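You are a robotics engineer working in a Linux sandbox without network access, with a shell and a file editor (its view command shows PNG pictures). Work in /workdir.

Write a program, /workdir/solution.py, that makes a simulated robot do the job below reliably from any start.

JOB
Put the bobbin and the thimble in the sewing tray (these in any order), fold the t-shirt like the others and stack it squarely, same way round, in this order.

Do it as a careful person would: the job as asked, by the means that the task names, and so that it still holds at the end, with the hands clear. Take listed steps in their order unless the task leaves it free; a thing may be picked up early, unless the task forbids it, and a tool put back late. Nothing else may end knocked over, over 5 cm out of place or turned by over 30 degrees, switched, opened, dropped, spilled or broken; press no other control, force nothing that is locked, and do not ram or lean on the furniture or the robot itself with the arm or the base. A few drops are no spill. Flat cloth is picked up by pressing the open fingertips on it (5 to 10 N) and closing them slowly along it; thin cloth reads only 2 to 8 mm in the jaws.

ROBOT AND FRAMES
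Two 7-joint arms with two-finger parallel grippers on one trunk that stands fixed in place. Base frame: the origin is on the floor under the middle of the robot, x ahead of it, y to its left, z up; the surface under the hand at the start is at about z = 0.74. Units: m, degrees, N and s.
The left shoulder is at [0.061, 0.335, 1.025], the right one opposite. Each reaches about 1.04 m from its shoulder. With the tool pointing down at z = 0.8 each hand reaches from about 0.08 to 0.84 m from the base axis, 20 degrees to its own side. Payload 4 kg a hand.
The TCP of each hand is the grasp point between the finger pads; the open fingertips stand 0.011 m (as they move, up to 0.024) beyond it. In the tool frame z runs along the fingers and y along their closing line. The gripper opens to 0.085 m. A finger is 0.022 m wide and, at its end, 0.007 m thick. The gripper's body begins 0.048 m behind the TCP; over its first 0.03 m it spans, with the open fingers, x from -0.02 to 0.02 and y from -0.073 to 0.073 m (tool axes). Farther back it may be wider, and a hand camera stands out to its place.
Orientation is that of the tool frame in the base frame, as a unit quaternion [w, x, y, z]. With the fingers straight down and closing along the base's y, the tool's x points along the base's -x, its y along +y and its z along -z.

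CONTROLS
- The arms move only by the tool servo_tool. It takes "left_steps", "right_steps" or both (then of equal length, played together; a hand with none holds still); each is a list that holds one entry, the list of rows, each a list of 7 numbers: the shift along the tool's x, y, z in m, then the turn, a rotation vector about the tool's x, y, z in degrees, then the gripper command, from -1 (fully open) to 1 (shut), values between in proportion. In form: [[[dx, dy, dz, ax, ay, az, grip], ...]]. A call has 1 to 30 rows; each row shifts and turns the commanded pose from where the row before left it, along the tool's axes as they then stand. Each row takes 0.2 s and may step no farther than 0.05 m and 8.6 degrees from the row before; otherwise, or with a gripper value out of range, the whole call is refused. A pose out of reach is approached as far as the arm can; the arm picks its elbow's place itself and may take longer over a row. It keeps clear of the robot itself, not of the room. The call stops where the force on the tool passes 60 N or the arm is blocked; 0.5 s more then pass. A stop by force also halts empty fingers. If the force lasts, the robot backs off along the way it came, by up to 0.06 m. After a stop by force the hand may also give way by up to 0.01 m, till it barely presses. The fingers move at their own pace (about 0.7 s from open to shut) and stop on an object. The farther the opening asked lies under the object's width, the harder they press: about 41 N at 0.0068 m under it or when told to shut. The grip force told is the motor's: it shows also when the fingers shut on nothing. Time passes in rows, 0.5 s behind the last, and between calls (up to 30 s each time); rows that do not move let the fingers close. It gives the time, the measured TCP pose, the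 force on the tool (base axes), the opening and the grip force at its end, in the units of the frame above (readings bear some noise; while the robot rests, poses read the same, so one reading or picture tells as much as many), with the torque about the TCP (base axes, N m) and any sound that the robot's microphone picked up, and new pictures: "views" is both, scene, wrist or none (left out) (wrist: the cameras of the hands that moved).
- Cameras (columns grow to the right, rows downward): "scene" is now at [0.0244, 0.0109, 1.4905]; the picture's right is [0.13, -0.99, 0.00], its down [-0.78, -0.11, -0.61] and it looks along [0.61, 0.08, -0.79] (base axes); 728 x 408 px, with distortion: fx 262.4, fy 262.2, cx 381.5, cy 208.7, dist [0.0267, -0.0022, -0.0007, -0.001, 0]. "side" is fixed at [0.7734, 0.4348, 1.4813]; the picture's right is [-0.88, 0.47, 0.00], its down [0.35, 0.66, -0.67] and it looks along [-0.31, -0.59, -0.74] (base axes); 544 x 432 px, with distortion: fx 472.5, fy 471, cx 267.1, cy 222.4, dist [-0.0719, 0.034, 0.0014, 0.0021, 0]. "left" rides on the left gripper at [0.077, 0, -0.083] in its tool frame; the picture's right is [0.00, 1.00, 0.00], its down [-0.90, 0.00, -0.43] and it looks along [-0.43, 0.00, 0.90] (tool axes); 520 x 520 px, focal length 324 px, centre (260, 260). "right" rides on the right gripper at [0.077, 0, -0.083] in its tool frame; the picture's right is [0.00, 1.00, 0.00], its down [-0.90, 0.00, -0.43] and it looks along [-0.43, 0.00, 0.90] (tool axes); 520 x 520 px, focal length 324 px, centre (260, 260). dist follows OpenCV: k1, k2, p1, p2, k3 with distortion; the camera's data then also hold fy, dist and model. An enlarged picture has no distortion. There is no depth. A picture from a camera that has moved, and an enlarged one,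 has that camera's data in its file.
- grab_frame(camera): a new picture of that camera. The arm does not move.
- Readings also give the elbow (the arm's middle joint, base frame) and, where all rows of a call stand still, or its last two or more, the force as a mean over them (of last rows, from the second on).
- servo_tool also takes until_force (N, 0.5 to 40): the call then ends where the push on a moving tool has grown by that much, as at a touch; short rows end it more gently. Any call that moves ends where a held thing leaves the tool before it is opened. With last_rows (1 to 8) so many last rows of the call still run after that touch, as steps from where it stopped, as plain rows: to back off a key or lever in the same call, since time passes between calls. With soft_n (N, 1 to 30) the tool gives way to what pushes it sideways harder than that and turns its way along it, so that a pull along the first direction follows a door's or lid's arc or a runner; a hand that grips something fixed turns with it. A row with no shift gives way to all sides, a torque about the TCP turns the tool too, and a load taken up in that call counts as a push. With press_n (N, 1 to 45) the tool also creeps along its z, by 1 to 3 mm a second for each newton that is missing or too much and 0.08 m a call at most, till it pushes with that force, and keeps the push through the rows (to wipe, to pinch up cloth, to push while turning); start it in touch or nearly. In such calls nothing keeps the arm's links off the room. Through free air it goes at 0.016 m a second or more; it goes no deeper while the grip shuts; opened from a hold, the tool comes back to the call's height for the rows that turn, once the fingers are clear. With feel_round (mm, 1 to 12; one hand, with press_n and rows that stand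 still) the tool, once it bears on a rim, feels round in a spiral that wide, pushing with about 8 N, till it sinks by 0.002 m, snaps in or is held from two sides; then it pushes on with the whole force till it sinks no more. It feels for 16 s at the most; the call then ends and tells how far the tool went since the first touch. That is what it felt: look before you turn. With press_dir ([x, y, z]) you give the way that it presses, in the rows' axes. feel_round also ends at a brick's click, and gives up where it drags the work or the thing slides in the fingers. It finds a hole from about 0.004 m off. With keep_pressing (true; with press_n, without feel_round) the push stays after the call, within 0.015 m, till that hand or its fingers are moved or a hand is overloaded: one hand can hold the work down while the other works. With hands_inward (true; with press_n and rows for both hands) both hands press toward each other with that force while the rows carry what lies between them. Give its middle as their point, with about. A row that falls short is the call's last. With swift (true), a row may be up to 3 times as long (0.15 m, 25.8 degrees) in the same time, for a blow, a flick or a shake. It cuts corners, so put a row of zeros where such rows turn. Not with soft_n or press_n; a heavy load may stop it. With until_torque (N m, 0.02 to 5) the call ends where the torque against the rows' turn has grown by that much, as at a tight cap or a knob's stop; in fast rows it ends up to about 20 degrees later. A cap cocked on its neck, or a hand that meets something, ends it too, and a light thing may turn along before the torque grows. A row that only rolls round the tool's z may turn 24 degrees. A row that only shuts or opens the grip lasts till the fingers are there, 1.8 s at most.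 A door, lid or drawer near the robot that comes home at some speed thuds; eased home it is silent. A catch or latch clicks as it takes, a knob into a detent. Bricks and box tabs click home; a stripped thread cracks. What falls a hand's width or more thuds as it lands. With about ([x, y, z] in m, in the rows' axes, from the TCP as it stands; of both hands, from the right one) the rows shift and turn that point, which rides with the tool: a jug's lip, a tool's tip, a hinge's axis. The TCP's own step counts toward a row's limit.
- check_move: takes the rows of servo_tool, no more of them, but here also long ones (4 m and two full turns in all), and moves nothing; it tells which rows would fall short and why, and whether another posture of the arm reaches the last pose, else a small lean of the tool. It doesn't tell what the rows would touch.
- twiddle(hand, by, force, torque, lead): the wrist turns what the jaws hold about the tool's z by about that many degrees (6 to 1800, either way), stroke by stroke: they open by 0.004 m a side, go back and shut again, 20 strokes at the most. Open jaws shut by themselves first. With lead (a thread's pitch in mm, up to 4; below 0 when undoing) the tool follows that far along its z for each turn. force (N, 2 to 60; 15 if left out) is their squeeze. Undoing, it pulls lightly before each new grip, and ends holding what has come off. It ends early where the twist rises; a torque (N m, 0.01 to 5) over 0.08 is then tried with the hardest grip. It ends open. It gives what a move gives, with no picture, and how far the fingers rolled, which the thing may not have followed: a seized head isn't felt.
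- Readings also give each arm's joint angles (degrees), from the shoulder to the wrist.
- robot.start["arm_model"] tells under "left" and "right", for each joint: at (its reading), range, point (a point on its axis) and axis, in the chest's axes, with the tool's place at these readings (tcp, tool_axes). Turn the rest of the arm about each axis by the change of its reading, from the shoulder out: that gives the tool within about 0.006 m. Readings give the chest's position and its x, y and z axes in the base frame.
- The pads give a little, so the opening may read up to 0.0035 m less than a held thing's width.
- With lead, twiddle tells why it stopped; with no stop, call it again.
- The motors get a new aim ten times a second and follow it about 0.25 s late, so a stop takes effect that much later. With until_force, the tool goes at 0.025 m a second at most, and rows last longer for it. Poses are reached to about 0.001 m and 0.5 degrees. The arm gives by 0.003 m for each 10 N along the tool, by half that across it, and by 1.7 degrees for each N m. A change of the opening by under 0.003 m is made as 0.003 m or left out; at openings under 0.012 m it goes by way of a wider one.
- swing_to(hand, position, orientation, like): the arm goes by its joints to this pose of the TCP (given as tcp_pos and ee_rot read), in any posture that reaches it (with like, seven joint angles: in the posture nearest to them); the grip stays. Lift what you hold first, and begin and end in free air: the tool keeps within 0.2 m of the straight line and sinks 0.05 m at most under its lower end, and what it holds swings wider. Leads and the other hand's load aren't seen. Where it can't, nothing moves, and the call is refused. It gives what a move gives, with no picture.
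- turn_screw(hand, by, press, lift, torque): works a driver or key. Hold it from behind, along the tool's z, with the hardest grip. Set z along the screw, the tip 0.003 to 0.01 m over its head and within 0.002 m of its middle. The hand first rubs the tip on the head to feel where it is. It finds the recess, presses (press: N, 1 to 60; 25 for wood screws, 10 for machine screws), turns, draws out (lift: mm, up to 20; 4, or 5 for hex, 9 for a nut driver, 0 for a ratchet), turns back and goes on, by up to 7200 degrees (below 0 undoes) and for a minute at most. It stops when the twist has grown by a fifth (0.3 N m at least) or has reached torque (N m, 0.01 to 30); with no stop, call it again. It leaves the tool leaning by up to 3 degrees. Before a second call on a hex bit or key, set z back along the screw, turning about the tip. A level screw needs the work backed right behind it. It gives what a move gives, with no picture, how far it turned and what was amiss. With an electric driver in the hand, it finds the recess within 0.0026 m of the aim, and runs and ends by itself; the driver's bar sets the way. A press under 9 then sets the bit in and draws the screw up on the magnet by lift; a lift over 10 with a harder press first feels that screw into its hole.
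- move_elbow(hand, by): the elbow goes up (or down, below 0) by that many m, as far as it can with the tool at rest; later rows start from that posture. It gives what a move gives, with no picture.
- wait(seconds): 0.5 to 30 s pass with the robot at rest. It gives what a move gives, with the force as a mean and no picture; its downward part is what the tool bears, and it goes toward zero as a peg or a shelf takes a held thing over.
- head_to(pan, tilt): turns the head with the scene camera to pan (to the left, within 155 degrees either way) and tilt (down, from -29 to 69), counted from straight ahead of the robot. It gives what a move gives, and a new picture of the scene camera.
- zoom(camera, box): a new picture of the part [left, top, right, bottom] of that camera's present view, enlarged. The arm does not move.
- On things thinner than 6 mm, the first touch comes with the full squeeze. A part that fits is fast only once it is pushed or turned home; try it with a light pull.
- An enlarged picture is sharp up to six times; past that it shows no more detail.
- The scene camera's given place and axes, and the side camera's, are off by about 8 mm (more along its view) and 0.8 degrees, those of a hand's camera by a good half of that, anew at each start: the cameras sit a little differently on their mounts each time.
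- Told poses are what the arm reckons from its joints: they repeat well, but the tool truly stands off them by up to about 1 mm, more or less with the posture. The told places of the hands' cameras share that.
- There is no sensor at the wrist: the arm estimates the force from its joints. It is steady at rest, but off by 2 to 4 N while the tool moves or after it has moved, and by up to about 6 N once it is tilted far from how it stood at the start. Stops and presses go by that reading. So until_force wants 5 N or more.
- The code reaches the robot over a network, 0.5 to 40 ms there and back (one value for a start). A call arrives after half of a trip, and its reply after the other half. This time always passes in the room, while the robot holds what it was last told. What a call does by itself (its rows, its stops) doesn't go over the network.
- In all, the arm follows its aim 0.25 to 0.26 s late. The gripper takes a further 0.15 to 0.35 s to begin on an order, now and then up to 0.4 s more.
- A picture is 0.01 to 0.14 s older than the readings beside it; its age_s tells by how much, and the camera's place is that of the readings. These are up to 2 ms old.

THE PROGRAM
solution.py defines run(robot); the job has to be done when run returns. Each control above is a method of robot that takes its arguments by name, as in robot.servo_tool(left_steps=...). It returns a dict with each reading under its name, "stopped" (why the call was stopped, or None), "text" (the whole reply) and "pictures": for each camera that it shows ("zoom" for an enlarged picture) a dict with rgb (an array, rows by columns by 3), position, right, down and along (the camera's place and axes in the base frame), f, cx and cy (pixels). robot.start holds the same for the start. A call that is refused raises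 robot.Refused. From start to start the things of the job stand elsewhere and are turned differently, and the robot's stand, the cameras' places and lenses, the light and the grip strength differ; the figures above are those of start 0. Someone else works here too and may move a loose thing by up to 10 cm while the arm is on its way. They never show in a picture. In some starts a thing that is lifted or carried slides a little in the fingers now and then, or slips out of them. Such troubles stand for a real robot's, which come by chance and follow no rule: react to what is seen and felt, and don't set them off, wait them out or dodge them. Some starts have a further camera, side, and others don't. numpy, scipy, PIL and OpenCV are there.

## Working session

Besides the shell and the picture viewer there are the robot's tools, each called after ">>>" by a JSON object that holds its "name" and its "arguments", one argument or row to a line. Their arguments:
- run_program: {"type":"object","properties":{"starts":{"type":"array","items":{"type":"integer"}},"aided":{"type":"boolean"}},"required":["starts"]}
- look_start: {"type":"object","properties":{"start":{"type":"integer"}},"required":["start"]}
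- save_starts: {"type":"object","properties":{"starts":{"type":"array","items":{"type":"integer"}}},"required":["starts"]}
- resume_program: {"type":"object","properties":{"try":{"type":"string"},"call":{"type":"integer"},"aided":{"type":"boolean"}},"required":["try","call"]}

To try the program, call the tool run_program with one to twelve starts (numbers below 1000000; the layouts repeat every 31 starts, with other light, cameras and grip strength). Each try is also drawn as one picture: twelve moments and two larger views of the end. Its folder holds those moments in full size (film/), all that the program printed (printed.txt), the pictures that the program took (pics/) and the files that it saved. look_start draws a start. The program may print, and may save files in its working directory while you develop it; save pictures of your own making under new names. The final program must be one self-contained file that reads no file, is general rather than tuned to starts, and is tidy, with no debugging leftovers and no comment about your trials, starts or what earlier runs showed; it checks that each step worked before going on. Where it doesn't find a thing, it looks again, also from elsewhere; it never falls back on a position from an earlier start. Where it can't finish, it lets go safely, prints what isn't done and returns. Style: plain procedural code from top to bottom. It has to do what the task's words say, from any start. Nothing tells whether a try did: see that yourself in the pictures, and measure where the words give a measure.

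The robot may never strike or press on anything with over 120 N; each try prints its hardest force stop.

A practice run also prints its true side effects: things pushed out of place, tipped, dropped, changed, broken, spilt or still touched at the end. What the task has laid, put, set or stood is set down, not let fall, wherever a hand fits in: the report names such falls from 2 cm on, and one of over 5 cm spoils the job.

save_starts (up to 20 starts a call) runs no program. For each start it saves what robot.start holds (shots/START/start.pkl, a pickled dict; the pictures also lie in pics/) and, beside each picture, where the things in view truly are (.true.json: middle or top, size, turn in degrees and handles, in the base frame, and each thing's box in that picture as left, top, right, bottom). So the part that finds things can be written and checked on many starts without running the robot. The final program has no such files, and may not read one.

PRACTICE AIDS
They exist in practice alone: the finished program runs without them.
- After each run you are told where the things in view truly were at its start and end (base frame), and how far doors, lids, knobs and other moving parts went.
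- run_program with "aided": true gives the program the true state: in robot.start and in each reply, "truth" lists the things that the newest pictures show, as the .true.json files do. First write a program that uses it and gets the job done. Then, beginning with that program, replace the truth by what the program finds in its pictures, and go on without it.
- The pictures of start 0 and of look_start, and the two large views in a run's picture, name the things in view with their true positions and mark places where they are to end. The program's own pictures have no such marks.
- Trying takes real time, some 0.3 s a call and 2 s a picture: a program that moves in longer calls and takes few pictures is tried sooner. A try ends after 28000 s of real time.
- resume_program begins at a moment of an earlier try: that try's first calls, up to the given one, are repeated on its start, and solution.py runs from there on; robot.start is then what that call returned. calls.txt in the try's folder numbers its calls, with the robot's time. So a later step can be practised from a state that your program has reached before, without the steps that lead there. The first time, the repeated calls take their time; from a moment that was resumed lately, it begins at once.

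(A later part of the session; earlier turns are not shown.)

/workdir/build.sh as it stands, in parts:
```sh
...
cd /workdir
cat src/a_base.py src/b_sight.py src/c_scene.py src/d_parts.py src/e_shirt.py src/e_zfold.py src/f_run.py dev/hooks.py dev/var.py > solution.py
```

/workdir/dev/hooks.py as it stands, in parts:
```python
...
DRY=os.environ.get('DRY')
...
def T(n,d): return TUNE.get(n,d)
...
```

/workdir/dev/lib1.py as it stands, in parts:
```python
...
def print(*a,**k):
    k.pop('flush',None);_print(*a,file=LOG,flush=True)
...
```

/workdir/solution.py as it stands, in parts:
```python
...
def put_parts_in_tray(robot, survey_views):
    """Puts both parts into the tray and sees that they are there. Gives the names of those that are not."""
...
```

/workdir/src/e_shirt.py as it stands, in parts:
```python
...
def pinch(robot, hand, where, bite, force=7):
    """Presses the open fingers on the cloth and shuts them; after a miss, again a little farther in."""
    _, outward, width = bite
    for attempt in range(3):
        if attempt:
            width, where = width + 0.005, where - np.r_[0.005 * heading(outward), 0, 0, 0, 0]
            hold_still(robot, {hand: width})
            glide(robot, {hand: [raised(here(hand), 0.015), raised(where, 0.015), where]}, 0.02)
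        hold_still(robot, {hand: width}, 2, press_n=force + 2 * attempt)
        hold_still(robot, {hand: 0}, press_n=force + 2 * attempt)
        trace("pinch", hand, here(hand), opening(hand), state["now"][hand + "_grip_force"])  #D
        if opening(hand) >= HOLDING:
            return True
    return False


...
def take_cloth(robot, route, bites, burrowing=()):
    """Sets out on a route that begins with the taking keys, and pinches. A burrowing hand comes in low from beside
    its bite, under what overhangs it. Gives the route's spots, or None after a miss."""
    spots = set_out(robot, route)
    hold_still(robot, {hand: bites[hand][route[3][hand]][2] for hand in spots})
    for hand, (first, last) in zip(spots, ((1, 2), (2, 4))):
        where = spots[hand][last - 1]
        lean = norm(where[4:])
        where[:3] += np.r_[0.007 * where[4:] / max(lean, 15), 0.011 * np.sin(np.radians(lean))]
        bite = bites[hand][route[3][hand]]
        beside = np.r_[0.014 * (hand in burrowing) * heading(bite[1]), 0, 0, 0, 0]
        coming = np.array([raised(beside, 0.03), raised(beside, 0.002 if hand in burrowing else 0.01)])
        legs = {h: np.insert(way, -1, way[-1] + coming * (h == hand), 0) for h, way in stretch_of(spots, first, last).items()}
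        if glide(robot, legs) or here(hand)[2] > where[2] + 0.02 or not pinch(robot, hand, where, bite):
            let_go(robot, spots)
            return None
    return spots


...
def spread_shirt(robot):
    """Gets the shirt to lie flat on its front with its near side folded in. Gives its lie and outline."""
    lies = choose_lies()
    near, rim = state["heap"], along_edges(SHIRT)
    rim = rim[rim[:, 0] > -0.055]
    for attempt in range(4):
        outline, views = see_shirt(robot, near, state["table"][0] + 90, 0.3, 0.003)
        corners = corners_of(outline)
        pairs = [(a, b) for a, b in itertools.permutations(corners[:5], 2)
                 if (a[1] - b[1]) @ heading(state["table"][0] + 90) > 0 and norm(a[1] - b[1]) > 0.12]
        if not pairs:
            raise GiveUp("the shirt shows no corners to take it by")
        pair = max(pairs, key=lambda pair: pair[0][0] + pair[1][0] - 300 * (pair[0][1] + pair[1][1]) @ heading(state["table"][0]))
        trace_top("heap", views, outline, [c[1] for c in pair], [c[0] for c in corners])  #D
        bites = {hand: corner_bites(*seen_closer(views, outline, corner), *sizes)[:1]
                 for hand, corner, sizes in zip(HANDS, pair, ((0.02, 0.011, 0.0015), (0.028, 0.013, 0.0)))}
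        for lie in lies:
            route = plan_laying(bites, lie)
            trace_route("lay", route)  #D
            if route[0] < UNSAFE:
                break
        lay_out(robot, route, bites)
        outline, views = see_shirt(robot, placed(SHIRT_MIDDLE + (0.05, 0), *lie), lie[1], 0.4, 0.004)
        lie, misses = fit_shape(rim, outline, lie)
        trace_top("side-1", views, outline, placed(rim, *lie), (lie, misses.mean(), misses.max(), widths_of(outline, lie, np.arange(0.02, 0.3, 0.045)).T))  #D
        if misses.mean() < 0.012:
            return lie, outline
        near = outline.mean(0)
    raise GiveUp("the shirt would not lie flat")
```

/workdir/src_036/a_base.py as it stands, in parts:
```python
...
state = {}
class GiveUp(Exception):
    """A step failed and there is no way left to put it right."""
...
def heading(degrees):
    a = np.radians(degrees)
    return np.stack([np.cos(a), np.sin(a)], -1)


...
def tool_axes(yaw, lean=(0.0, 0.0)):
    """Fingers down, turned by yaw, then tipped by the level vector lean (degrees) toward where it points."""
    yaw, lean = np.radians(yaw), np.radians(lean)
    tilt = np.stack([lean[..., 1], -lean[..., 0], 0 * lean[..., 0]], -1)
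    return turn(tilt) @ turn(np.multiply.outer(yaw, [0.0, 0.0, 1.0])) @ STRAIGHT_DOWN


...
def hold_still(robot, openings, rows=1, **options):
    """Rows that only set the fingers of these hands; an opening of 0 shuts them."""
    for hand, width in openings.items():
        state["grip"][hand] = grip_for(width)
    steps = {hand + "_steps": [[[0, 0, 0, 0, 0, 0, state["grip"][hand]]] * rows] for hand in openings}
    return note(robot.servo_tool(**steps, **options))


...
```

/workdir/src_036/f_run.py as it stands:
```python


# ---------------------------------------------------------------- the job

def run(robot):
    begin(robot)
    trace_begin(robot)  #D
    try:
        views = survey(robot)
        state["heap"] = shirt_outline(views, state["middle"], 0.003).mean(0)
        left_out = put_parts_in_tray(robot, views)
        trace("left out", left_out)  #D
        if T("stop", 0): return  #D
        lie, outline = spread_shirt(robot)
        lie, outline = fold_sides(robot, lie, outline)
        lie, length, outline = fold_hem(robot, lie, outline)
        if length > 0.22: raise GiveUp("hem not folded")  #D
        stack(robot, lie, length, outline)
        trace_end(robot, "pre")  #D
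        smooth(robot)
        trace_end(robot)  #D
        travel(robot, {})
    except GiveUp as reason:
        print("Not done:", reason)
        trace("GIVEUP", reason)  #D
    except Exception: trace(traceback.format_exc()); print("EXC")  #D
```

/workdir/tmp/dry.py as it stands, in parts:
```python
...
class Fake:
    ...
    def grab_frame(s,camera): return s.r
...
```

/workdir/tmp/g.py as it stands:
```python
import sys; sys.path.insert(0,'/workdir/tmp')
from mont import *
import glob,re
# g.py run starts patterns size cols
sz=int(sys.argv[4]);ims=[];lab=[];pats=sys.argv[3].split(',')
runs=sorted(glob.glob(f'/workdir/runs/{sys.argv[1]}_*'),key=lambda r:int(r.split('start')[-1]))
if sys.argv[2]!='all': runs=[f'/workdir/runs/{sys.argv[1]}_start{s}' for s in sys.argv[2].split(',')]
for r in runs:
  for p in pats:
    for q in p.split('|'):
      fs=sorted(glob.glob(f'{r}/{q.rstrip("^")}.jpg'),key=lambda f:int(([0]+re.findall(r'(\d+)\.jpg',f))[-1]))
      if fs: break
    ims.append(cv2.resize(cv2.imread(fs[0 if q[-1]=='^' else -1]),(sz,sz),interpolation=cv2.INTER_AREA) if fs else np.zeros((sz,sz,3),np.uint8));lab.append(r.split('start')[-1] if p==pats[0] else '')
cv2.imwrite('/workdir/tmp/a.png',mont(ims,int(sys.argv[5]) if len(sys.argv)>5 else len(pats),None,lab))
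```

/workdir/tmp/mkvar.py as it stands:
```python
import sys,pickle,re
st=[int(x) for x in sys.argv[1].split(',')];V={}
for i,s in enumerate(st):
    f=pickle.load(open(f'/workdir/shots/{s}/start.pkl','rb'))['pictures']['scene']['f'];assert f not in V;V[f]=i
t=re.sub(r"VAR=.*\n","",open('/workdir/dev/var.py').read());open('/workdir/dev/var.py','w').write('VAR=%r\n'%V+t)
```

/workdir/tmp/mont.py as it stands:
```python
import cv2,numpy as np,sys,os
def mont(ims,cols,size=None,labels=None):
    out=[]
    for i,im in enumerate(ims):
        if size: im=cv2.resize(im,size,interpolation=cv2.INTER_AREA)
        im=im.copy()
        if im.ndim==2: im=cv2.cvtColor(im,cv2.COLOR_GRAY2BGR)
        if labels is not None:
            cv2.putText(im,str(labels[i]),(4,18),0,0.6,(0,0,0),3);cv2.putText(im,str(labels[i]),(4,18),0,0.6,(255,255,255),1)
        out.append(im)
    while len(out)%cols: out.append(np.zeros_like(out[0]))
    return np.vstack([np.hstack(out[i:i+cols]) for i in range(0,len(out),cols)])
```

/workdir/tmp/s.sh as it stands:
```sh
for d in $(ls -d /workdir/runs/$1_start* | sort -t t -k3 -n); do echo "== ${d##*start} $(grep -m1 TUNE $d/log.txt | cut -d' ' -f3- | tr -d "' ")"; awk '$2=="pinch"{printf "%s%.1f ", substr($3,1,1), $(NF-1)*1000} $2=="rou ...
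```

View /workdir/tmp/a.png

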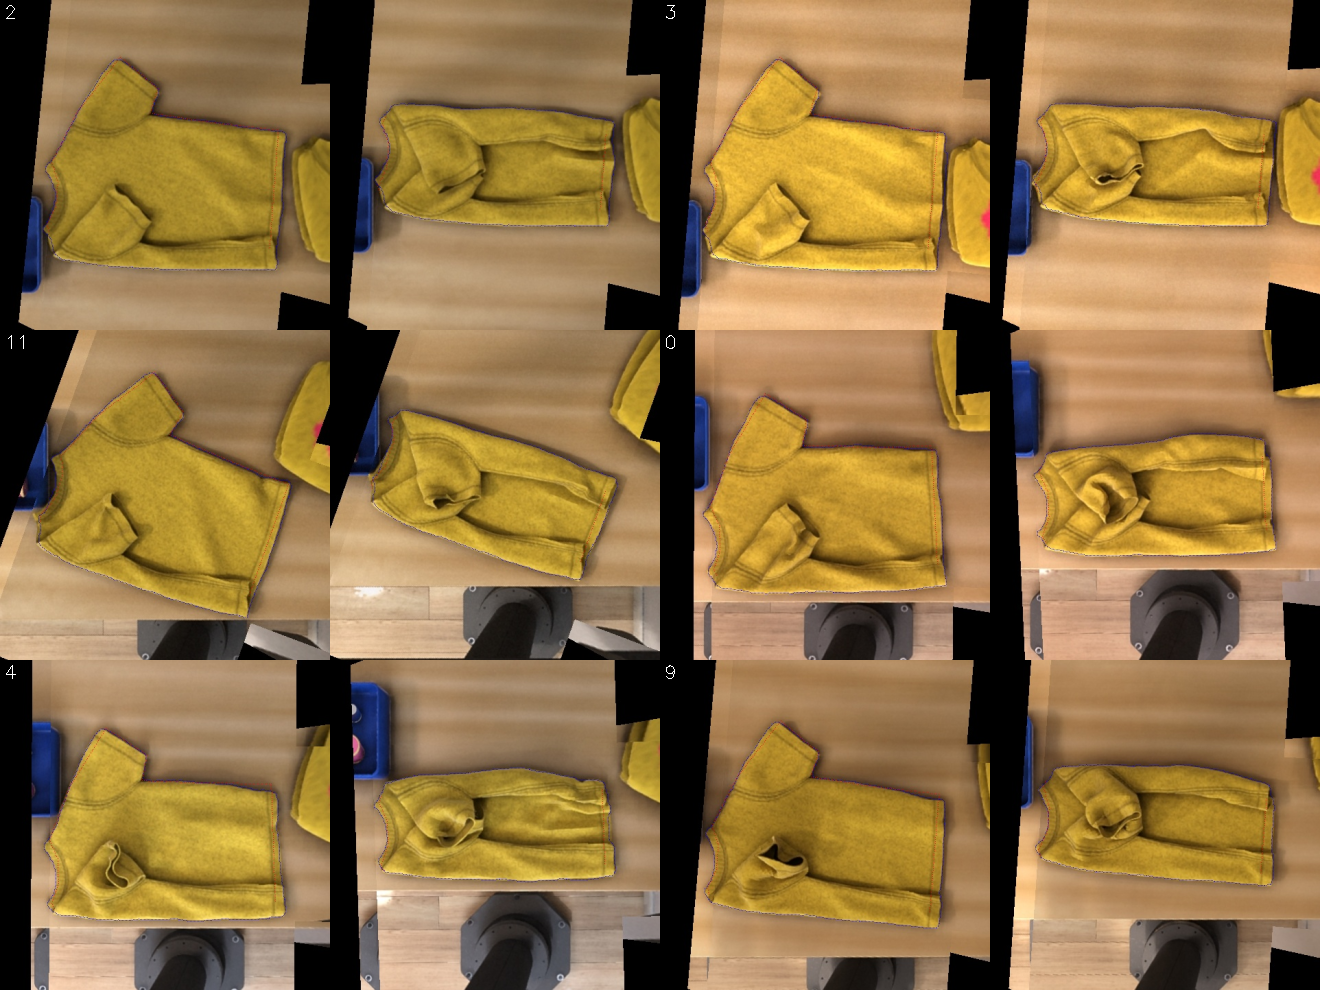

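```bash
cd /workdir; cp -r src src_041; python3 - <<'E'
import re
p='src/e_shirt.py';t=open(p).read()
t=t.replace('''        hold_still(robot, {hand: width}, 2, press_n=force + 2 * attempt)
        hold_still(robot, {hand: 0}, press_n=force + 2 * attempt)
''','''        shot(robot, hand)  #D
        hold_still(robot, {hand: width}, 2, press_n=force + 2 * attempt)
        shot(robot, hand)  #D
        hold_still(robot, {hand: 0}, press_n=force + 2 * attempt)
        shot(robot, hand)  #D
''')
t=t.replace('''            width, where = width + 0.005, where - np.r_[0.005 * heading(outward), 0, 0, 0, 0]
''','''            width, where = width + 0.005, where - np.r_[T("redeep", 0.005) * heading(outward), 0, 0, 0, 0]
''')
t=t.replace('''((0.02, 0.011, 0.0015), (0.028, 0.013, 0.0))''','''(T("lb", (0.02, 0.011, 0.0015)), (0.028, 0.013, 0.0))''')
t=t.replace('''        bite = bites[hand][route[3][hand]]
        beside''','''        bite = bites[hand][route[3][hand]]
        where[4:6] -= T("tilt", 0) * (hand in burrowing) * heading(bite[1])
        beside''')
t=t.replace('''        if misses.mean() < 0.012:
''','''        if T("stop", 0) == 2: raise GiveUp("stop")  #D
        if misses.mean() < 0.012:
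''')
open(p,'w').write(t)
p='src/f_run.py';t=open(p).read()
t=t.replace('''        left_out = put_parts_in_tray(robot, views)
''','''        left_out = [] if T("noparts", 0) else put_parts_in_tray(robot, views)
''').replace('if T("stop", 0): return','if T("stop", 0) == 1: return')
open(p,'w').write(t)
open('dev/hooks.py','a').write('''
def shot(robot,hand):
    if DRY or hand not in T('shots',()): return
    state['s']=state.get('s',0)+1
    cv2.imwrite('p%02d.jpg'%state['s'],robot.grab_frame(camera=hand)['pictures'][hand]['rgb'][220:480,130:390,::-1])
''')
E
python3 -c "
import numpy as np
exec(open('src/a_base.py').read())
A=tool_axes(0.,(6.,0.));print(A[:,2])"
cat > dev/var.py <<'E'
VAR={}
def variant(v,known):
    return {'noparts':1,'stop':2,'shots':('left',),'redeep':-0.004,**[{'lb':(0.02,0.011,0.0015),'tilt':7},{'lb':(0.025,0.011,0.0)},{'lb':(0.028,0.012,0.0)},{'lb':(0.024,0.011,0.0),'tilt':7}][v%4]}
E
python3 tmp/mkvar.py 0,1,4,5,6,7,8,9,13,15,16,17; cat dev/var.py; ./build.sh; python3 -m py_compile solution.py
```

```text
[ 0.10452846  0.         -0.9945219 ]
VAR={262.4: 0, 246.0: 1, 302.6: 2, 293.9: 3, 248.2: 4, 290.3: 5, 271.1: 6, 330.5: 7, 250.4: 8, 315.7: 9, 262.8: 10, 328.3: 11}
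def variant(v,known):
    return {'noparts':1,'stop':2,'shots':('left',),'redeep':-0.004,**[{'lb':(0.02,0.011,0.0015),'tilt':7},{'lb':(0.025,0.011,0.0)},{'lb':(0.028,0.012,0.0)},{'lb':(0.024,0.011,0.0),'tilt':7}][v%4]}
```

>>> {"name": "run_program", "arguments": {
  "starts": [0,1,4,5,6,7,8,9,13,15,16,17]
}}

```text
start 0: the program ran to its end; ended at 139 s after 59 calls; force stops 0; side effects: none; picture: runs/042_start0/film.png
truly, at the start (base frame, m): bobbin middle [0.543, -0.034, 0.759], turned -164.0 degrees; tee tray top [0.632, 0.14, 0.744], turned 0.0 degrees; thimble middle [0.504, 0.032, 0.751], turned 64.0 degrees; baby t-shirt middle [0.728, -0.117, 0.763], its own corners (two of the hem, then the upper outer ends) [[0.775, -0.174, 0.775], [0.625, -0.151, 0.742], [0.73, -0.02, 0.741], [0.797, -0.16, 0.767]], the middle of its top edge [0.786, -0.173, 0.742], 25% lying open; reel divider middle [0.517, 0.29, 0.771], turned 0.0 degrees; end cheek middle [0.555, 0.275, 0.771], turned 0.0 degrees; reel divider middle [0.593, 0.29, 0.771], turned 0.0 degrees; sewing tray middle [0.632, 0.14, 0.754], turned 0.0 degrees; reel divider middle [0.631, 0.29, 0.771], turned 0.0 degrees; upright holder middle [0.612, 0.29, 0.747], turned 0.0 degrees; end cheek middle [0.669, 0.275, 0.771], turned 0.0 degrees; reel divider middle [0.707, 0.29, 0.771], turned 0.0 degrees
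truly, at the end (base frame, m): bobbin middle [0.534, -0.048, 0.759], turned 176.0 degrees; tee tray top [0.632, 0.14, 0.744], turned 0.0 degrees; thimble middle [0.508, 0.034, 0.751], turned 66.0 degrees; baby t-shirt middle [0.528, -0.078, 0.751], its own corners (two of the hem, then the upper outer ends) [[0.624, -0.248, 0.742], [0.457, -0.246, 0.751], [0.525, -0.013, 0.765], [0.694, 0.013, 0.747]], the middle of its top edge [0.504, 0.05, 0.762], 70% lying open; guide bar middle [0.486, 0.475, 0.764], turned -180.0 degrees; rod knob middle [0.518, 0.475, 0.759], turned -180.0 degrees; rod holder middle [0.517, 0.475, 0.752], turned -90.0 degrees; reel rod middle [0.55, 0.478, 0.764], turned -180.0 degrees; reel divider middle [0.517, 0.29, 0.771], turned 0.0 degrees; sewing tray middle [0.632, 0.14, 0.754], turned 0.0 degrees; end cheek middle [0.555, 0.275, 0.771], turned 0.0 degrees; reel divider middle [0.593, 0.29, 0.771], turned 0.0 degrees; reel divider middle [0.631, 0.29, 0.771], turned 0.0 degrees; upright holder middle [0.612, 0.29, 0.747], turned 0.0 degrees; dispenser board middle [0.681, 0.475, 0.75], turned -90.0 degrees; folded baby t-shirt middle [0.737, -0.322, 0.77], turned -83.0 degrees
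Not done: stop

start 1: the program ran to its end; ended at 143 s after 66 calls; force stops 0; side effects: none; picture: runs/042_start1/film.png
truly, at the start (base frame, m): bobbin middle [0.41, -0.063, 0.759], turned 29.0 degrees; tee tray top [0.532, 0.14, 0.744], turned 0.0 degrees; thimble middle [0.453, -0.006, 0.751], turned -49.0 degrees; baby t-shirt middle [0.579, -0.047, 0.763], its own corners (two of the hem, then the upper outer ends) [[0.636, -0.095, 0.775], [0.484, -0.1, 0.742], [0.563, 0.049, 0.741], [0.655, -0.077, 0.767]], the middle of its top edge [0.647, -0.091, 0.742], 25% lying open; folded baby t-shirt middle [0.507, -0.346, 0.77], turned -66.0 degrees; folded baby t-shirt middle [0.513, -0.334, 0.75], turned -69.0 degrees; sewing tray middle [0.532, 0.14, 0.754], turned 0.0 degrees; end cheek middle [0.455, 0.275, 0.771], turned 0.0 degrees; reel divider middle [0.417, 0.29, 0.771], turned 0.0 degrees; reel divider middle [0.493, 0.29, 0.771], turned 0.0 degrees; reel divider middle [0.531, 0.29, 0.771], turned 0.0 degrees; end cheek middle [0.569, 0.275, 0.771], turned 0.0 degrees; upright holder middle [0.512, 0.29, 0.747], turned 0.0 degrees; reel divider middle [0.607, 0.29, 0.771], turned 0.0 degrees
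truly, at the end (base frame, m): bobbin middle [0.41, -0.063, 0.759], turned 29.0 degrees; tee tray top [0.532, 0.14, 0.744], turned 0.0 degrees; thimble middle [0.453, -0.006, 0.751], turned -49.0 degrees; baby t-shirt middle [0.578, -0.049, 0.762], its own corners (two of the hem, then the upper outer ends) [[0.636, -0.096, 0.774], [0.484, -0.101, 0.742], [0.558, 0.047, 0.741], [0.657, -0.076, 0.767]], the middle of its top edge [0.648, -0.093, 0.742], 26% lying open; guide bar middle [0.385, 0.475, 0.764], turned -180.0 degrees; rod knob middle [0.417, 0.475, 0.759], turned -180.0 degrees; reel rod middle [0.449, 0.478, 0.764], turned -180.0 degrees; rod holder middle [0.417, 0.475, 0.752], turned -90.0 degrees; reel divider middle [0.417, 0.29, 0.771], turned 0.0 degrees; end cheek middle [0.455, 0.275, 0.771], turned 0.0 degrees; reel divider middle [0.493, 0.29, 0.771], turned 0.0 degrees; reel divider middle [0.531, 0.29, 0.771], turned 0.0 degrees; sewing tray middle [0.532, 0.14, 0.754], turned 0.0 degrees; dispenser board middle [0.581, 0.475, 0.75], turned -90.0 degrees; upright holder middle [0.512, 0.29, 0.747], turned 0.0 degrees; end cheek middle [0.569, 0.275, 0.771], turned 0.0 degrees
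Not done: stop

start 4: the program ran to its end; ended at 133 s after 64 calls; force stops 0; side effects: none; picture: runs/042_start4/film.png
truly, at the start (base frame, m): bobbin middle [0.612, -0.089, 0.759], turned -114.0 degrees; tee tray top [0.632, 0.09, 0.744], turned 0.0 degrees; thimble middle [0.523, 0.012, 0.751], turned -98.0 degrees; baby t-shirt middle [0.703, -0.172, 0.763], its own corners (two of the hem, then the upper outer ends) [[0.744, -0.234, 0.775], [0.597, -0.196, 0.742], [0.714, -0.076, 0.741], [0.767, -0.222, 0.767]], the middle of its top edge [0.755, -0.234, 0.742], 25% lying open; reel divider middle [0.517, 0.24, 0.771], turned 0.0 degrees; end cheek middle [0.555, 0.225, 0.771], turned 0.0 degrees; reel divider middle [0.593, 0.24, 0.771], turned 0.0 degrees; reel divider middle [0.631, 0.24, 0.771], turned 0.0 degrees; upright holder middle [0.612, 0.24, 0.747], turned 0.0 degrees; end cheek middle [0.669, 0.225, 0.771], turned 0.0 degrees; sewing tray middle [0.632, 0.09, 0.754], turned 0.0 degrees; folded baby t-shirt middle [0.609, -0.388, 0.77], turned -112.0 degrees; reel divider middle [0.707, 0.24, 0.771], turned 0.0 degrees; folded baby t-shirt middle [0.617, -0.392, 0.75], turned -114.0 degrees; guide bar middle [0.486, 0.425, 0.764], turned -180.0 degrees; rod knob middle [0.517, 0.425, 0.759], turned -180.0 degrees
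truly, at the end (base frame, m): bobbin middle [0.612, -0.089, 0.759], turned -114.0 degrees; tee tray top [0.632, 0.09, 0.744], turned 0.0 degrees; thimble middle [0.523, 0.012, 0.751], turned -98.0 degrees; baby t-shirt middle [0.701, -0.174, 0.762], its own corners (two of the hem, then the upper outer ends) [[0.743, -0.235, 0.773], [0.596, -0.196, 0.742], [0.709, -0.077, 0.741], [0.769, -0.223, 0.767]], the middle of its top edge [0.756, -0.236, 0.742], 26% lying open; guide bar middle [0.486, 0.425, 0.764], turned -180.0 degrees; rod knob middle [0.517, 0.425, 0.759], turned -180.0 degrees; reel rod middle [0.55, 0.428, 0.764], turned -180.0 degrees; rod holder middle [0.517, 0.425, 0.752], turned -90.0 degrees; sewing tray middle [0.632, 0.09, 0.754], turned 0.0 degrees; reel divider middle [0.517, 0.24, 0.771], turned 0.0 degrees; end cheek middle [0.555, 0.225, 0.771], turned 0.0 degrees; reel divider middle [0.593, 0.24, 0.771], turned 0.0 degrees; folded baby t-shirt middle [0.609, -0.388, 0.77], turned -112.0 degrees; dispenser board middle [0.681, 0.425, 0.75], turned -90.0 degrees; reel divider middle [0.631, 0.24, 0.771], turned 0.0 degrees; upright holder middle [0.612, 0.24, 0.747], turned 0.0 degrees
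Not done: stop

start 5: the program ran to its end; ended at 165 s after 57 calls; force stops 0; side effects: none; picture: runs/042_start5/film.png
truly, at the start (base frame, m): bobbin middle [0.388, -0.159, 0.759], turned -26.0 degrees; tee tray top [0.482, 0.09, 0.744], turned 0.0 degrees; thimble middle [0.386, -0.308, 0.751], turned -72.0 degrees; baby t-shirt middle [0.574, -0.179, 0.763], its own corners (two of the hem, then the upper outer ends) [[0.645, -0.2, 0.775], [0.508, -0.265, 0.742], [0.521, -0.097, 0.741], [0.656, -0.176, 0.767]], the middle of its top edge [0.654, -0.192, 0.742], 25% lying open; sewing tray middle [0.482, 0.09, 0.754], turned 0.0 degrees; folded baby t-shirt middle [0.601, -0.376, 0.77], turned -87.0 degrees; reel divider middle [0.443, 0.24, 0.771], turned 0.0 degrees; end cheek middle [0.405, 0.225, 0.771], turned 0.0 degrees; reel divider middle [0.481, 0.24, 0.771], turned 0.0 degrees; end cheek middle [0.519, 0.225, 0.771], turned 0.0 degrees; reel divider middle [0.367, 0.24, 0.771], turned 0.0 degrees; folded baby t-shirt middle [0.611, -0.371, 0.75], turned -89.0 degrees; reel divider middle [0.557, 0.24, 0.771], turned 0.0 degrees; upright holder middle [0.462, 0.24, 0.747], turned 0.0 degrees
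truly, at the end (base frame, m): bobbin middle [0.388, -0.159, 0.759], turned -27.0 degrees; tee tray top [0.482, 0.09, 0.744], turned 0.0 degrees; thimble middle [0.386, -0.309, 0.752], turned -72.0 degrees; baby t-shirt middle [0.441, -0.152, 0.749], its own corners (two of the hem, then the upper outer ends) [[0.454, -0.343, 0.745], [0.293, -0.267, 0.753], [0.471, -0.088, 0.758], [0.641, -0.156, 0.746]], the middle of its top edge [0.487, -0.013, 0.742], 75% lying open; reel rod middle [0.4, 0.428, 0.764], turned -180.0 degrees; guide bar middle [0.336, 0.425, 0.764], turned -180.0 degrees; rod knob middle [0.368, 0.425, 0.759], turned -180.0 degrees; rod holder middle [0.367, 0.425, 0.752], turned -90.0 degrees; dispenser board middle [0.531, 0.425, 0.75], turned -90.0 degrees; reel divider middle [0.367, 0.24, 0.771], turned 0.0 degrees; reel divider middle [0.443, 0.24, 0.771], turned 0.0 degrees; end cheek middle [0.405, 0.225, 0.771], turned 0.0 degrees; reel divider middle [0.481, 0.24, 0.771], turned 0.0 degrees; upright holder middle [0.462, 0.24, 0.747], turned 0.0 degrees; end cheek middle [0.519, 0.225, 0.771], turned 0.0 degrees; sewing tray middle [0.482, 0.09, 0.754], turned 0.0 degrees
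Not done: stop

start 6: the program ran to its end; ended at 171 s after 66 calls; force stops 0; side effects: none; picture: runs/042_start6/film.png
truly, at the start (base frame, m): bobbin middle [0.608, -0.175, 0.759], turned -174.0 degrees; tee tray top [0.632, 0.04, 0.744], turned 0.0 degrees; thimble middle [0.417, -0.244, 0.751], turned 21.0 degrees; baby t-shirt middle [0.715, -0.252, 0.763], its own corners (two of the hem, then the upper outer ends) [[0.765, -0.307, 0.775], [0.614, -0.292, 0.742], [0.711, -0.155, 0.741], [0.786, -0.292, 0.767]], the middle of its top edge [0.776, -0.305, 0.742], 25% lying open; sewing tray middle [0.632, 0.04, 0.754], turned 0.0 degrees; end cheek middle [0.555, 0.175, 0.771], turned 0.0 degrees; reel divider middle [0.517, 0.19, 0.771], turned 0.0 degrees; reel divider middle [0.593, 0.19, 0.771], turned 0.0 degrees; reel divider middle [0.631, 0.19, 0.771], turned 0.0 degrees; end cheek middle [0.669, 0.175, 0.771], turned 0.0 degrees; upright holder middle [0.612, 0.19, 0.747], turned 0.0 degrees; reel divider middle [0.707, 0.19, 0.771], turned 0.0 degrees; folded baby t-shirt middle [0.78, -0.457, 0.77], turned -76.0 degrees
truly, at the end (base frame, m): bobbin middle [0.592, -0.184, 0.759], turned -179.0 degrees; tee tray top [0.632, 0.04, 0.744], turned 0.0 degrees; thimble middle [0.416, -0.244, 0.751], turned 21.0 degrees; baby t-shirt middle [0.515, -0.166, 0.749], its own corners (two of the hem, then the upper outer ends) [[0.61, -0.321, 0.742], [0.474, -0.338, 0.761], [0.536, -0.119, 0.75], [0.683, -0.089, 0.747]], the middle of its top edge [0.483, -0.019, 0.742], 69% lying open; guide bar middle [0.486, 0.375, 0.764], turned -180.0 degrees; rod knob middle [0.518, 0.375, 0.759], turned -180.0 degrees;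 reel rod middle [0.55, 0.378, 0.764], turned -180.0 degrees; rod holder middle [0.517, 0.375, 0.752], turned -90.0 degrees; sewing tray middle [0.632, 0.04, 0.754], turned 0.0 degrees; reel divider middle [0.517, 0.19, 0.771], turned 0.0 degrees; end cheek middle [0.555, 0.175, 0.771], turned 0.0 degrees; dispenser board middle [0.681, 0.375, 0.75], turned -90.0 degrees; reel divider middle [0.593, 0.19, 0.771], turned 0.0 degrees; reel divider middle [0.631, 0.19, 0.771], turned 0.0 degrees; end cheek middle [0.669, 0.175, 0.771], turned 0.0 degrees
Not done: stop

start 7: the program ran to its end; ended at 130 s after 59 calls; force stops 0; side effects: none; picture: runs/042_start7/film.png
truly, at the start (base frame, m): bobbin middle [0.435, -0.226, 0.759], turned 47.0 degrees; tee tray top [0.582, 0.09, 0.744], turned 0.0 degrees; thimble middle [0.41, -0.076, 0.751], turned -172.0 degrees; baby t-shirt middle [0.593, -0.136, 0.763], its own corners (two of the hem, then the upper outer ends) [[0.627, -0.202, 0.775], [0.485, -0.148, 0.742], [0.614, -0.041, 0.741], [0.652, -0.193, 0.767]], the middle of its top edge [0.638, -0.203, 0.742], 25% lying open; reel divider middle [0.467, 0.24, 0.771], turned 0.0 degrees; end cheek middle [0.505, 0.225, 0.771], turned 0.0 degrees; folded baby t-shirt middle [0.556, -0.402, 0.77], turned -75.0 degrees; reel divider middle [0.543, 0.24, 0.771], turned 0.0 degrees; sewing tray middle [0.582, 0.09, 0.754], turned 0.0 degrees; reel divider middle [0.581, 0.24, 0.771], turned 0.0 degrees; folded baby t-shirt middle [0.564, -0.391, 0.75], turned -77.0 degrees; upright holder middle [0.562, 0.24, 0.747], turned 0.0 degrees; end cheek middle [0.619, 0.225, 0.771], turned 0.0 degrees; reel divider middle [0.657, 0.24,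 0.771], turned 0.0 degrees; guide bar middle [0.436, 0.425, 0.764], turned -180.0 degrees; rod knob middle [0.468, 0.425, 0.759], turned -180.0 degrees
truly, at the end (base frame, m): bobbin middle [0.435, -0.226, 0.759], turned 47.0 degrees; tee tray top [0.582, 0.09, 0.744], turned 0.0 degrees; thimble middle [0.41, -0.076, 0.751], turned -172.0 degrees; baby t-shirt middle [0.591, -0.137, 0.762], its own corners (two of the hem, then the upper outer ends) [[0.627, -0.203, 0.773], [0.485, -0.149, 0.742], [0.611, -0.042, 0.741], [0.653, -0.193, 0.767]], the middle of its top edge [0.639, -0.205, 0.742], 26% lying open; guide bar middle [0.436, 0.425, 0.764], turned -180.0 degrees; rod knob middle [0.468, 0.425, 0.759], turned -180.0 degrees; reel rod middle [0.5, 0.428, 0.764], turned -180.0 degrees; rod holder middle [0.467, 0.425, 0.752], turned -90.0 degrees; reel divider middle [0.467, 0.24, 0.771], turned 0.0 degrees; sewing tray middle [0.582, 0.09, 0.754], turned 0.0 degrees; end cheek middle [0.505, 0.225, 0.771], turned 0.0 degrees; reel divider middle [0.543, 0.24, 0.771], turned 0.0 degrees; dispenser board middle [0.631, 0.425, 0.75], turned -90.0 degrees; reel divider middle [0.581, 0.24, 0.771], turned 0.0 degrees; upright holder middle [0.562, 0.24, 0.747], turned 0.0 degrees; folded baby t-shirt middle [0.556, -0.402, 0.77], turned -75.0 degrees
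Not done: stop

start 8: the program ran to its end; ended at 158 s after 71 calls; force stops 0; side effects: none; picture: runs/042_start8/film.png
truly, at the start (base frame, m): bobbin middle [0.555, -0.222, 0.759], turned -71.0 degrees; tee tray top [0.682, 0.04, 0.744], turned 0.0 degrees; thimble middle [0.674, -0.127, 0.751], turned -154.0 degrees; baby t-shirt middle [0.751, -0.216, 0.763], its own corners (two of the hem, then the upper outer ends) [[0.813, -0.256, 0.775], [0.663, -0.28, 0.742], [0.722, -0.123, 0.741], [0.83, -0.236, 0.767]], the middle of its top edge [0.823, -0.251, 0.742], 25% lying open; reel divider middle [0.567, 0.19, 0.771], turned 0.0 degrees; end cheek middle [0.605, 0.175, 0.771], turned 0.0 degrees; reel divider middle [0.643, 0.19, 0.771], turned 0.0 degrees; sewing tray middle [0.682, 0.04, 0.754], turned 0.0 degrees; reel divider middle [0.681, 0.19, 0.771], turned 0.0 degrees; upright holder middle [0.662, 0.19, 0.747], turned 0.0 degrees; folded baby t-shirt middle [0.698, -0.453, 0.77], turned -92.0 degrees; end cheek middle [0.719, 0.175, 0.771], turned 0.0 degrees
truly, at the end (base frame, m): bobbin middle [0.555, -0.222, 0.759], turned -71.0 degrees; tee tray top [0.682, 0.04, 0.744], turned 0.0 degrees; thimble middle [0.674, -0.127, 0.751], turned -154.0 degrees; baby t-shirt middle [0.75, -0.218, 0.762], its own corners (two of the hem, then the upper outer ends) [[0.813, -0.257, 0.773], [0.663, -0.281, 0.742], [0.716, -0.128, 0.741], [0.832, -0.235, 0.767]], the middle of its top edge [0.825, -0.252, 0.742], 26% lying open; guide bar middle [0.536, 0.375, 0.764], turned -180.0 degrees; rod knob middle [0.567, 0.375, 0.759], turned -180.0 degrees; reel rod middle [0.6, 0.378, 0.764], turned -180.0 degrees;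 rod holder middle [0.567, 0.375, 0.752], turned -90.0 degrees; sewing tray middle [0.682, 0.04, 0.754], turned 0.0 degrees; reel divider middle [0.567, 0.19, 0.771], turned 0.0 degrees; end cheek middle [0.605, 0.175, 0.771], turned 0.0 degrees; folded baby t-shirt middle [0.698, -0.453, 0.77], turned -92.0 degrees; reel divider middle [0.643, 0.19, 0.771], turned 0.0 degrees; reel divider middle [0.681, 0.19, 0.771], turned 0.0 degrees; folded baby t-shirt middle [0.706, -0.452, 0.75], turned -94.0 degrees; end cheek middle [0.719, 0.175, 0.771], turned 0.0 degrees
Not done: stop

start 9: the program ran to its end; ended at 138 s after 57 calls; force stops 0; side effects: none; picture: runs/042_start9/film.png
truly, at the start (base frame, m): bobbin middle [0.456, 0.015, 0.759], turned -32.0 degrees; tee tray top [0.582, 0.14, 0.744], turned 0.0 degrees; thimble middle [0.544, -0.222, 0.751], turned -56.0 degrees; baby t-shirt middle [0.693, -0.075, 0.763], its own corners (two of the hem, then the upper outer ends) [[0.737, -0.134, 0.775], [0.589, -0.104, 0.742], [0.699, 0.022, 0.741], [0.76, -0.121, 0.767]], the middle of its top edge [0.749, -0.133, 0.742], 25% lying open; folded baby t-shirt middle [0.617, -0.396, 0.77], turned -88.0 degrees; folded baby t-shirt middle [0.625, -0.393, 0.75], turned -91.0 degrees; sewing tray middle [0.582, 0.14, 0.754], turned 0.0 degrees; reel divider middle [0.467, 0.29, 0.771], turned 0.0 degrees; end cheek middle [0.505, 0.275, 0.771], turned 0.0 degrees; reel divider middle [0.543, 0.29, 0.771], turned 0.0 degrees; reel divider middle [0.581, 0.29, 0.771], turned 0.0 degrees; upright holder middle [0.562, 0.29, 0.747], turned 0.0 degrees; end cheek middle [0.619, 0.275, 0.771], turned 0.0 degrees; reel divider middle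 [0.657, 0.29, 0.771], turned 0.0 degrees
truly, at the end (base frame, m): bobbin middle [0.456, 0.015, 0.759], turned -32.0 degrees; tee tray top [0.582, 0.14, 0.744], turned 0.0 degrees; thimble middle [0.509, -0.192, 0.751], turned -65.0 degrees; baby t-shirt middle [0.487, 0.046, 0.752], its own corners (two of the hem, then the upper outer ends) [[0.454, -0.155, 0.75], [0.339, 0.041, 0.729], [0.408, 0.239, 0.741], [0.668, -0.029, 0.747]], the middle of its top edge [0.501, 0.094, 0.742], 66% lying open; guide bar middle [0.435, 0.475, 0.764], turned -180.0 degrees; rod knob middle [0.467, 0.475, 0.759], turned -180.0 degrees; reel rod middle [0.499, 0.478, 0.764], turned -180.0 degrees; rod holder middle [0.467, 0.475, 0.752], turned -90.0 degrees; reel divider middle [0.467, 0.29, 0.771], turned 0.0 degrees; end cheek middle [0.505, 0.275, 0.771], turned 0.0 degrees; reel divider middle [0.543, 0.29, 0.771], turned 0.0 degrees; sewing tray middle [0.582, 0.14, 0.754], turned 0.0 degrees; reel divider middle [0.581, 0.29, 0.771], turned 0.0 degrees; upright holder middle [0.562, 0.29, 0.747], turned 0.0 degrees; dispenser board middle [0.631, 0.475, 0.75], turned -90.0 degrees; end cheek middle [0.619, 0.275, 0.771], turned 0.0 degrees
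Not done: stop

start 13: the program ran to its end; ended at 149 s after 59 calls; force stops 0; side effects: none; picture: runs/042_start13/film.png
truly, at the start (base frame, m): bobbin middle [0.259, -0.183, 0.759], turned 163.0 degrees; tee tray top [0.296, 0.017, 0.744], turned 178.0 degrees; thimble middle [0.34, -0.127, 0.751], turned -50.0 degrees; baby t-shirt middle [0.516, -0.136, 0.763], its own corners (two of the hem, then the upper outer ends) [[0.565, -0.192, 0.775], [0.414, -0.173, 0.742], [0.515, -0.038, 0.741], [0.587, -0.177, 0.767]], the middle of its top edge [0.576, -0.19, 0.742], 25% lying open; folded baby t-shirt middle [0.48, -0.372, 0.77], turned -73.0 degrees; folded baby t-shirt middle [0.487, -0.36, 0.75], turned -75.0 degrees; reel divider middle [0.507, 0.29, 0.771], turned 0.0 degrees; end cheek middle [0.469, 0.275, 0.771], turned 0.0 degrees; reel divider middle [0.431, 0.29, 0.771], turned 0.0 degrees; sewing tray middle [0.296, 0.017, 0.754], turned 178.0 degrees; reel divider middle [0.393, 0.29, 0.771], turned 0.0 degrees; upright holder middle [0.412, 0.29, 0.747], turned 0.0 degrees; end cheek middle [0.355, 0.275, 0.771], turned 0.0 degrees
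truly, at the end (base frame, m): bobbin middle [0.259, -0.183, 0.759], turned 163.0 degrees; tee tray top [0.296, 0.017, 0.744], turned 178.0 degrees; thimble middle [0.34, -0.127, 0.751], turned -50.0 degrees; baby t-shirt middle [0.533, 0.008, 0.746], its own corners (two of the hem, then the upper outer ends) [[0.548, -0.169, 0.742], [0.423, -0.147, 0.751], [0.552, 0.07, 0.771], [0.725, 0.044, 0.749]], the middle of its top edge [0.548, 0.162, 0.742], 74% lying open; reel rod middle [0.35, 0.478, 0.764], turned -180.0 degrees; rod knob middle [0.318, 0.475, 0.759], turned -180.0 degrees; guide bar middle [0.286, 0.475, 0.764], turned -180.0 degrees; rod holder middle [0.317, 0.475, 0.752], turned -90.0 degrees; dispenser board middle [0.481, 0.475, 0.75], turned -90.0 degrees; reel divider middle [0.393, 0.29, 0.771], turned 0.0 degrees; reel divider middle [0.431, 0.29, 0.771], turned 0.0 degrees; end cheek middle [0.355, 0.275, 0.771], turned 0.0 degrees; reel divider middle [0.317, 0.29, 0.771], turned 0.0 degrees; end cheek middle [0.469, 0.275, 0.771], turned 0.0 degrees; upright holder middle [0.412, 0.29, 0.747], turned 0.0 degrees; reel divider middle [0.507, 0.29, 0.771], turned 0.0 degrees
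Not done: stop

start 15: the program ran to its end; ended at 176 s after 78 calls; force stops 0; side effects: none; picture: runs/042_start15/film.png
truly, at the start (base frame, m): bobbin middle [0.532, -0.147, 0.759], turned 87.0 degrees; tee tray top [0.493, 0.007, 0.744], turned 69.0 degrees; thimble middle [0.569, -0.195, 0.751], turned 176.0 degrees; baby t-shirt middle [0.654, -0.212, 0.763], its own corners (two of the hem, then the upper outer ends) [[0.703, -0.268, 0.775], [0.552, -0.25, 0.742], [0.651, -0.115, 0.741], [0.724, -0.253, 0.767]], the middle of its top edge [0.714, -0.266, 0.742], 25% lying open; sewing tray middle [0.493, 0.007, 0.754], turned 69.0 degrees; reel divider middle [0.517, 0.19, 0.771], turned 0.0 degrees; end cheek middle [0.555, 0.175, 0.771], turned 0.0 degrees; reel divider middle [0.593, 0.19, 0.771], turned 0.0 degrees; reel divider middle [0.631, 0.19, 0.771], turned 0.0 degrees; upright holder middle [0.612, 0.19, 0.747], turned 0.0 degrees; end cheek middle [0.669, 0.175, 0.771], turned 0.0 degrees; reel divider middle [0.707, 0.19, 0.771], turned 0.0 degrees
truly, at the end (base frame, m): bobbin middle [0.532, -0.147, 0.759], turned 87.0 degrees; tee tray top [0.493, 0.007, 0.744], turned 69.0 degrees; thimble middle [0.569, -0.195, 0.751], turned 176.0 degrees; baby t-shirt middle [0.652, -0.214, 0.762], its own corners (two of the hem, then the upper outer ends) [[0.703, -0.269, 0.773], [0.551, -0.251, 0.742], [0.646, -0.116, 0.741], [0.726, -0.252, 0.767]], the middle of its top edge [0.715, -0.267, 0.742], 26% lying open; guide bar middle [0.486, 0.375, 0.764], turned -180.0 degrees; rod knob middle [0.517, 0.375, 0.759], turned -180.0 degrees; reel rod middle [0.55, 0.378, 0.764], turned -180.0 degrees; rod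 holder middle [0.517, 0.375, 0.752], turned -90.0 degrees; sewing tray middle [0.493, 0.007, 0.754], turned 69.0 degrees; reel divider middle [0.517, 0.19, 0.771], turned 0.0 degrees; end cheek middle [0.555, 0.175, 0.771], turned 0.0 degrees; dispenser board middle [0.681, 0.375, 0.75], turned -90.0 degrees; reel divider middle [0.593, 0.19, 0.771], turned 0.0 degrees; folded baby t-shirt middle [0.755, -0.47, 0.77], turned -84.0 degrees; folded baby t-shirt middle [0.765, -0.463, 0.75], turned -87.0 degrees
Not done: stop

start 16: the program ran to its end; ended at 156 s after 59 calls; force stops 0; side effects: none; picture: runs/042_start16/film.png
truly, at the start (base frame, m): bobbin middle [0.514, -0.158, 0.759], turned -38.0 degrees; tee tray top [0.582, -0.01, 0.744], turned 0.0 degrees; thimble middle [0.401, -0.143, 0.751], turned -120.0 degrees; baby t-shirt middle [0.677, -0.275, 0.763], its own corners (two of the hem, then the upper outer ends) [[0.743, -0.309, 0.775], [0.596, -0.347, 0.742], [0.64, -0.185, 0.741], [0.758, -0.288, 0.767]], the middle of its top edge [0.752, -0.304, 0.742], 25% lying open; reel divider middle [0.543, 0.14, 0.771], turned 0.0 degrees; end cheek middle [0.505, 0.125, 0.771], turned 0.0 degrees; reel divider middle [0.581, 0.14, 0.771], turned 0.0 degrees; end cheek middle [0.619, 0.125, 0.771], turned 0.0 degrees; sewing tray middle [0.582, -0.01, 0.754], turned 0.0 degrees; reel divider middle [0.467, 0.14, 0.771], turned 0.0 degrees; folded baby t-shirt middle [0.544, -0.496, 0.77], turned -64.0 degrees; reel divider middle [0.657, 0.14, 0.771], turned 0.0 degrees; upright holder middle [0.562, 0.14, 0.747], turned 0.0 degrees; folded baby t-shirt middle [0.55, -0.484, 0.75], turned -67.0 degrees
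truly, at the end (base frame, m): bobbin middle [0.514, -0.158, 0.759], turned -38.0 degrees; tee tray top [0.582, -0.01, 0.744], turned 0.0 degrees; thimble middle [0.401, -0.143, 0.751], turned -120.0 degrees; baby t-shirt middle [0.463, -0.215, 0.752], its own corners (two of the hem, then the upper outer ends) [[0.551, -0.38, 0.742], [0.408, -0.39, 0.752], [0.47, -0.16, 0.764], [0.629, -0.143, 0.749]], the middle of its top edge [0.442, -0.07, 0.742], 70% lying open; guide bar middle [0.436, 0.325, 0.764], turned -180.0 degrees; reel rod middle [0.5, 0.328, 0.764], turned -180.0 degrees; rod knob middle [0.468, 0.325, 0.759], turned -180.0 degrees; rod holder middle [0.467, 0.325, 0.752], turned -90.0 degrees; sewing tray middle [0.582, -0.01, 0.754], turned 0.0 degrees; dispenser board middle [0.631, 0.325, 0.75], turned -90.0 degrees; folded baby t-shirt middle [0.544, -0.496, 0.77], turned -64.0 degrees; reel divider middle [0.467, 0.14, 0.771], turned 0.0 degrees; folded baby t-shirt middle [0.55, -0.484, 0.75], turned -67.0 degrees; end cheek middle [0.505, 0.125, 0.771], turned 0.0 degrees; reel divider middle [0.543, 0.14, 0.771], turned 0.0 degrees; reel divider middle [0.581, 0.14, 0.771], turned 0.0 degrees
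Not done: stop

start 17: the program ran to its end; ended at 150 s after 59 calls; force stops 0; side effects: none; picture: runs/042_start17/film.png
truly, at the start (base frame, m): bobbin middle [0.43, 0.023, 0.759], turned -110.0 degrees; tee tray top [0.532, 0.14, 0.744], turned 0.0 degrees; thimble middle [0.346, -0.013, 0.751], turned 47.0 degrees; baby t-shirt middle [0.558, -0.14, 0.763], its own corners (two of the hem, then the upper outer ends) [[0.61, -0.192, 0.775], [0.458, -0.184, 0.742], [0.55, -0.043, 0.741], [0.631, -0.177, 0.767]], the middle of its top edge [0.621, -0.19, 0.742], 25% lying open; end cheek middle [0.455, 0.275, 0.771], turned 0.0 degrees; reel divider middle [0.417, 0.29, 0.771], turned 0.0 degrees; sewing tray middle [0.532, 0.14, 0.754], turned 0.0 degrees; reel divider middle [0.493, 0.29, 0.771], turned 0.0 degrees; folded baby t-shirt middle [0.654, -0.332, 0.77], turned -62.0 degrees; reel divider middle [0.531, 0.29, 0.771], turned 0.0 degrees; end cheek middle [0.569, 0.275, 0.771], turned 0.0 degrees; upright holder middle [0.512, 0.29, 0.747], turned 0.0 degrees; folded baby t-shirt middle [0.659, -0.321, 0.75], turned -65.0 degrees; reel divider middle [0.607, 0.29, 0.771], turned 0.0 degrees
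truly, at the end (base frame, m): bobbin middle [0.429, 0.023, 0.759], turned -110.0 degrees; tee tray top [0.532, 0.14, 0.744], turned 0.0 degrees; thimble middle [0.346, -0.013, 0.751], turned 47.0 degrees; baby t-shirt middle [0.498, -0.076, 0.75], its own corners (two of the hem, then the upper outer ends) [[0.573, -0.248, 0.745], [0.423, -0.243, 0.751], [0.49, -0.009, 0.765], [0.683, 0.006, 0.746]], the middle of its top edge [0.478, 0.066, 0.745], 74% lying open; guide bar middle [0.385, 0.475, 0.764], turned -180.0 degrees; rod knob middle [0.417, 0.475, 0.759], turned -180.0 degrees; reel rod middle [0.449, 0.478, 0.764], turned -180.0 degrees; rod holder middle [0.417, 0.475, 0.752], turned -90.0 degrees; reel divider middle [0.417, 0.29, 0.771], turned 0.0 degrees; end cheek middle [0.455, 0.275, 0.771], turned 0.0 degrees; reel divider middle [0.493, 0.29, 0.771], turned 0.0 degrees; reel divider middle [0.531, 0.29, 0.771], turned 0.0 degrees; dispenser board middle [0.581, 0.475, 0.75], turned -90.0 degrees; sewing tray middle [0.532, 0.14, 0.754], turned 0.0 degrees; upright holder middle [0.512, 0.29, 0.747], turned 0.0 degrees; end cheek middle [0.569, 0.275, 0.771], turned 0.0 degrees
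Not done: stop
```

```bash
cd /workdir; sh tmp/s.sh 042 | sed 's/noparts:1,stop:2,shots:(left,),redeep:-0.004,//; s/<[0-9]* GIVEUP stop>//' | cut -c1-150; python3 tmp/g.py 042 0,6,1,7,4,8 'p01,p02,p03,p04,p05,p06' 220 6
```

```text
== 0 {lb:(0.02,0.011,0.0015),tilt:7}
[lay 6] l1.5 r2.2  
-092 -09 -088 -081 -068 -071 -065] [ 113 12 126 128 18 201 138|
== 1 {lb:(0.025,0.011,0.0)}
[lay 5] l0.0 l0.0 l0.0  
 036 029 016 -003 ] [ 118 165 168 155 |
== 4 {lb:(0.028,0.012,0.0)}
[lay 7] l0.0 l0.0 l0.0  
 06 036 03 009 -006 ] [ 085 121 16 164 157 |
== 5 {lb:(0.024,0.011,0.0),tilt:7}
[lay 6] l1.5 r2.5  
-095 -089 -089 -09 -085 -094 -091] [ 119 119 12 125 186 205 135|
== 6 {lb:(0.02,0.011,0.0015),tilt:7}
[lay 11] l1.2 l2.3 r2.3  
-069 -072 -071 -074 -076 -073 -068] [ 121 124 127 124 185 196 127|
== 7 {lb:(0.025,0.011,0.0)}
[lay 7] l1.2 l0.0 l0.0  
 062 036 031 015 -002 ] [ 088 119 162 167 156 |
== 8 {lb:(0.028,0.012,0.0)}
[lay 17] l0.0 l0.0 l0.0  
 06 032 029 011 -007 ] [ 08 122 158 165 16 |
== 9 {lb:(0.024,0.011,0.0),tilt:7}
[lay 9] l1.6 r2.8  
 1 -029 -111 -103 -08 -018 ] [ 111 117 112 116 179 198 |
== 13 {lb:(0.02,0.011,0.0015),tilt:7}
[lay 7] l2.0 r2.4  
-076 -077 -076 -077 -076 -076 -072] [ 11 118 125 127 181 205 142|
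== 15 {lb:(0.025,0.011,0.0)}
[lay 13] l0.0 l0.0 l0.0  
 058 036 031 013 -003 ] [ 079 119 162 168 156 |
== 16 {lb:(0.028,0.012,0.0)}
[lay 8] l1.9 r2.6  
-08 -081 -08 -077 -074 -073 -068] [ 117 123 127 128 178 193 127|
== 17 {lb:(0.024,0.011,0.0),tilt:7}
[lay 5] l1.6 r2.3  
-088 -09 -092 -092 -084 -089 -097] [ 105 117 124 128 183 205 146|
```

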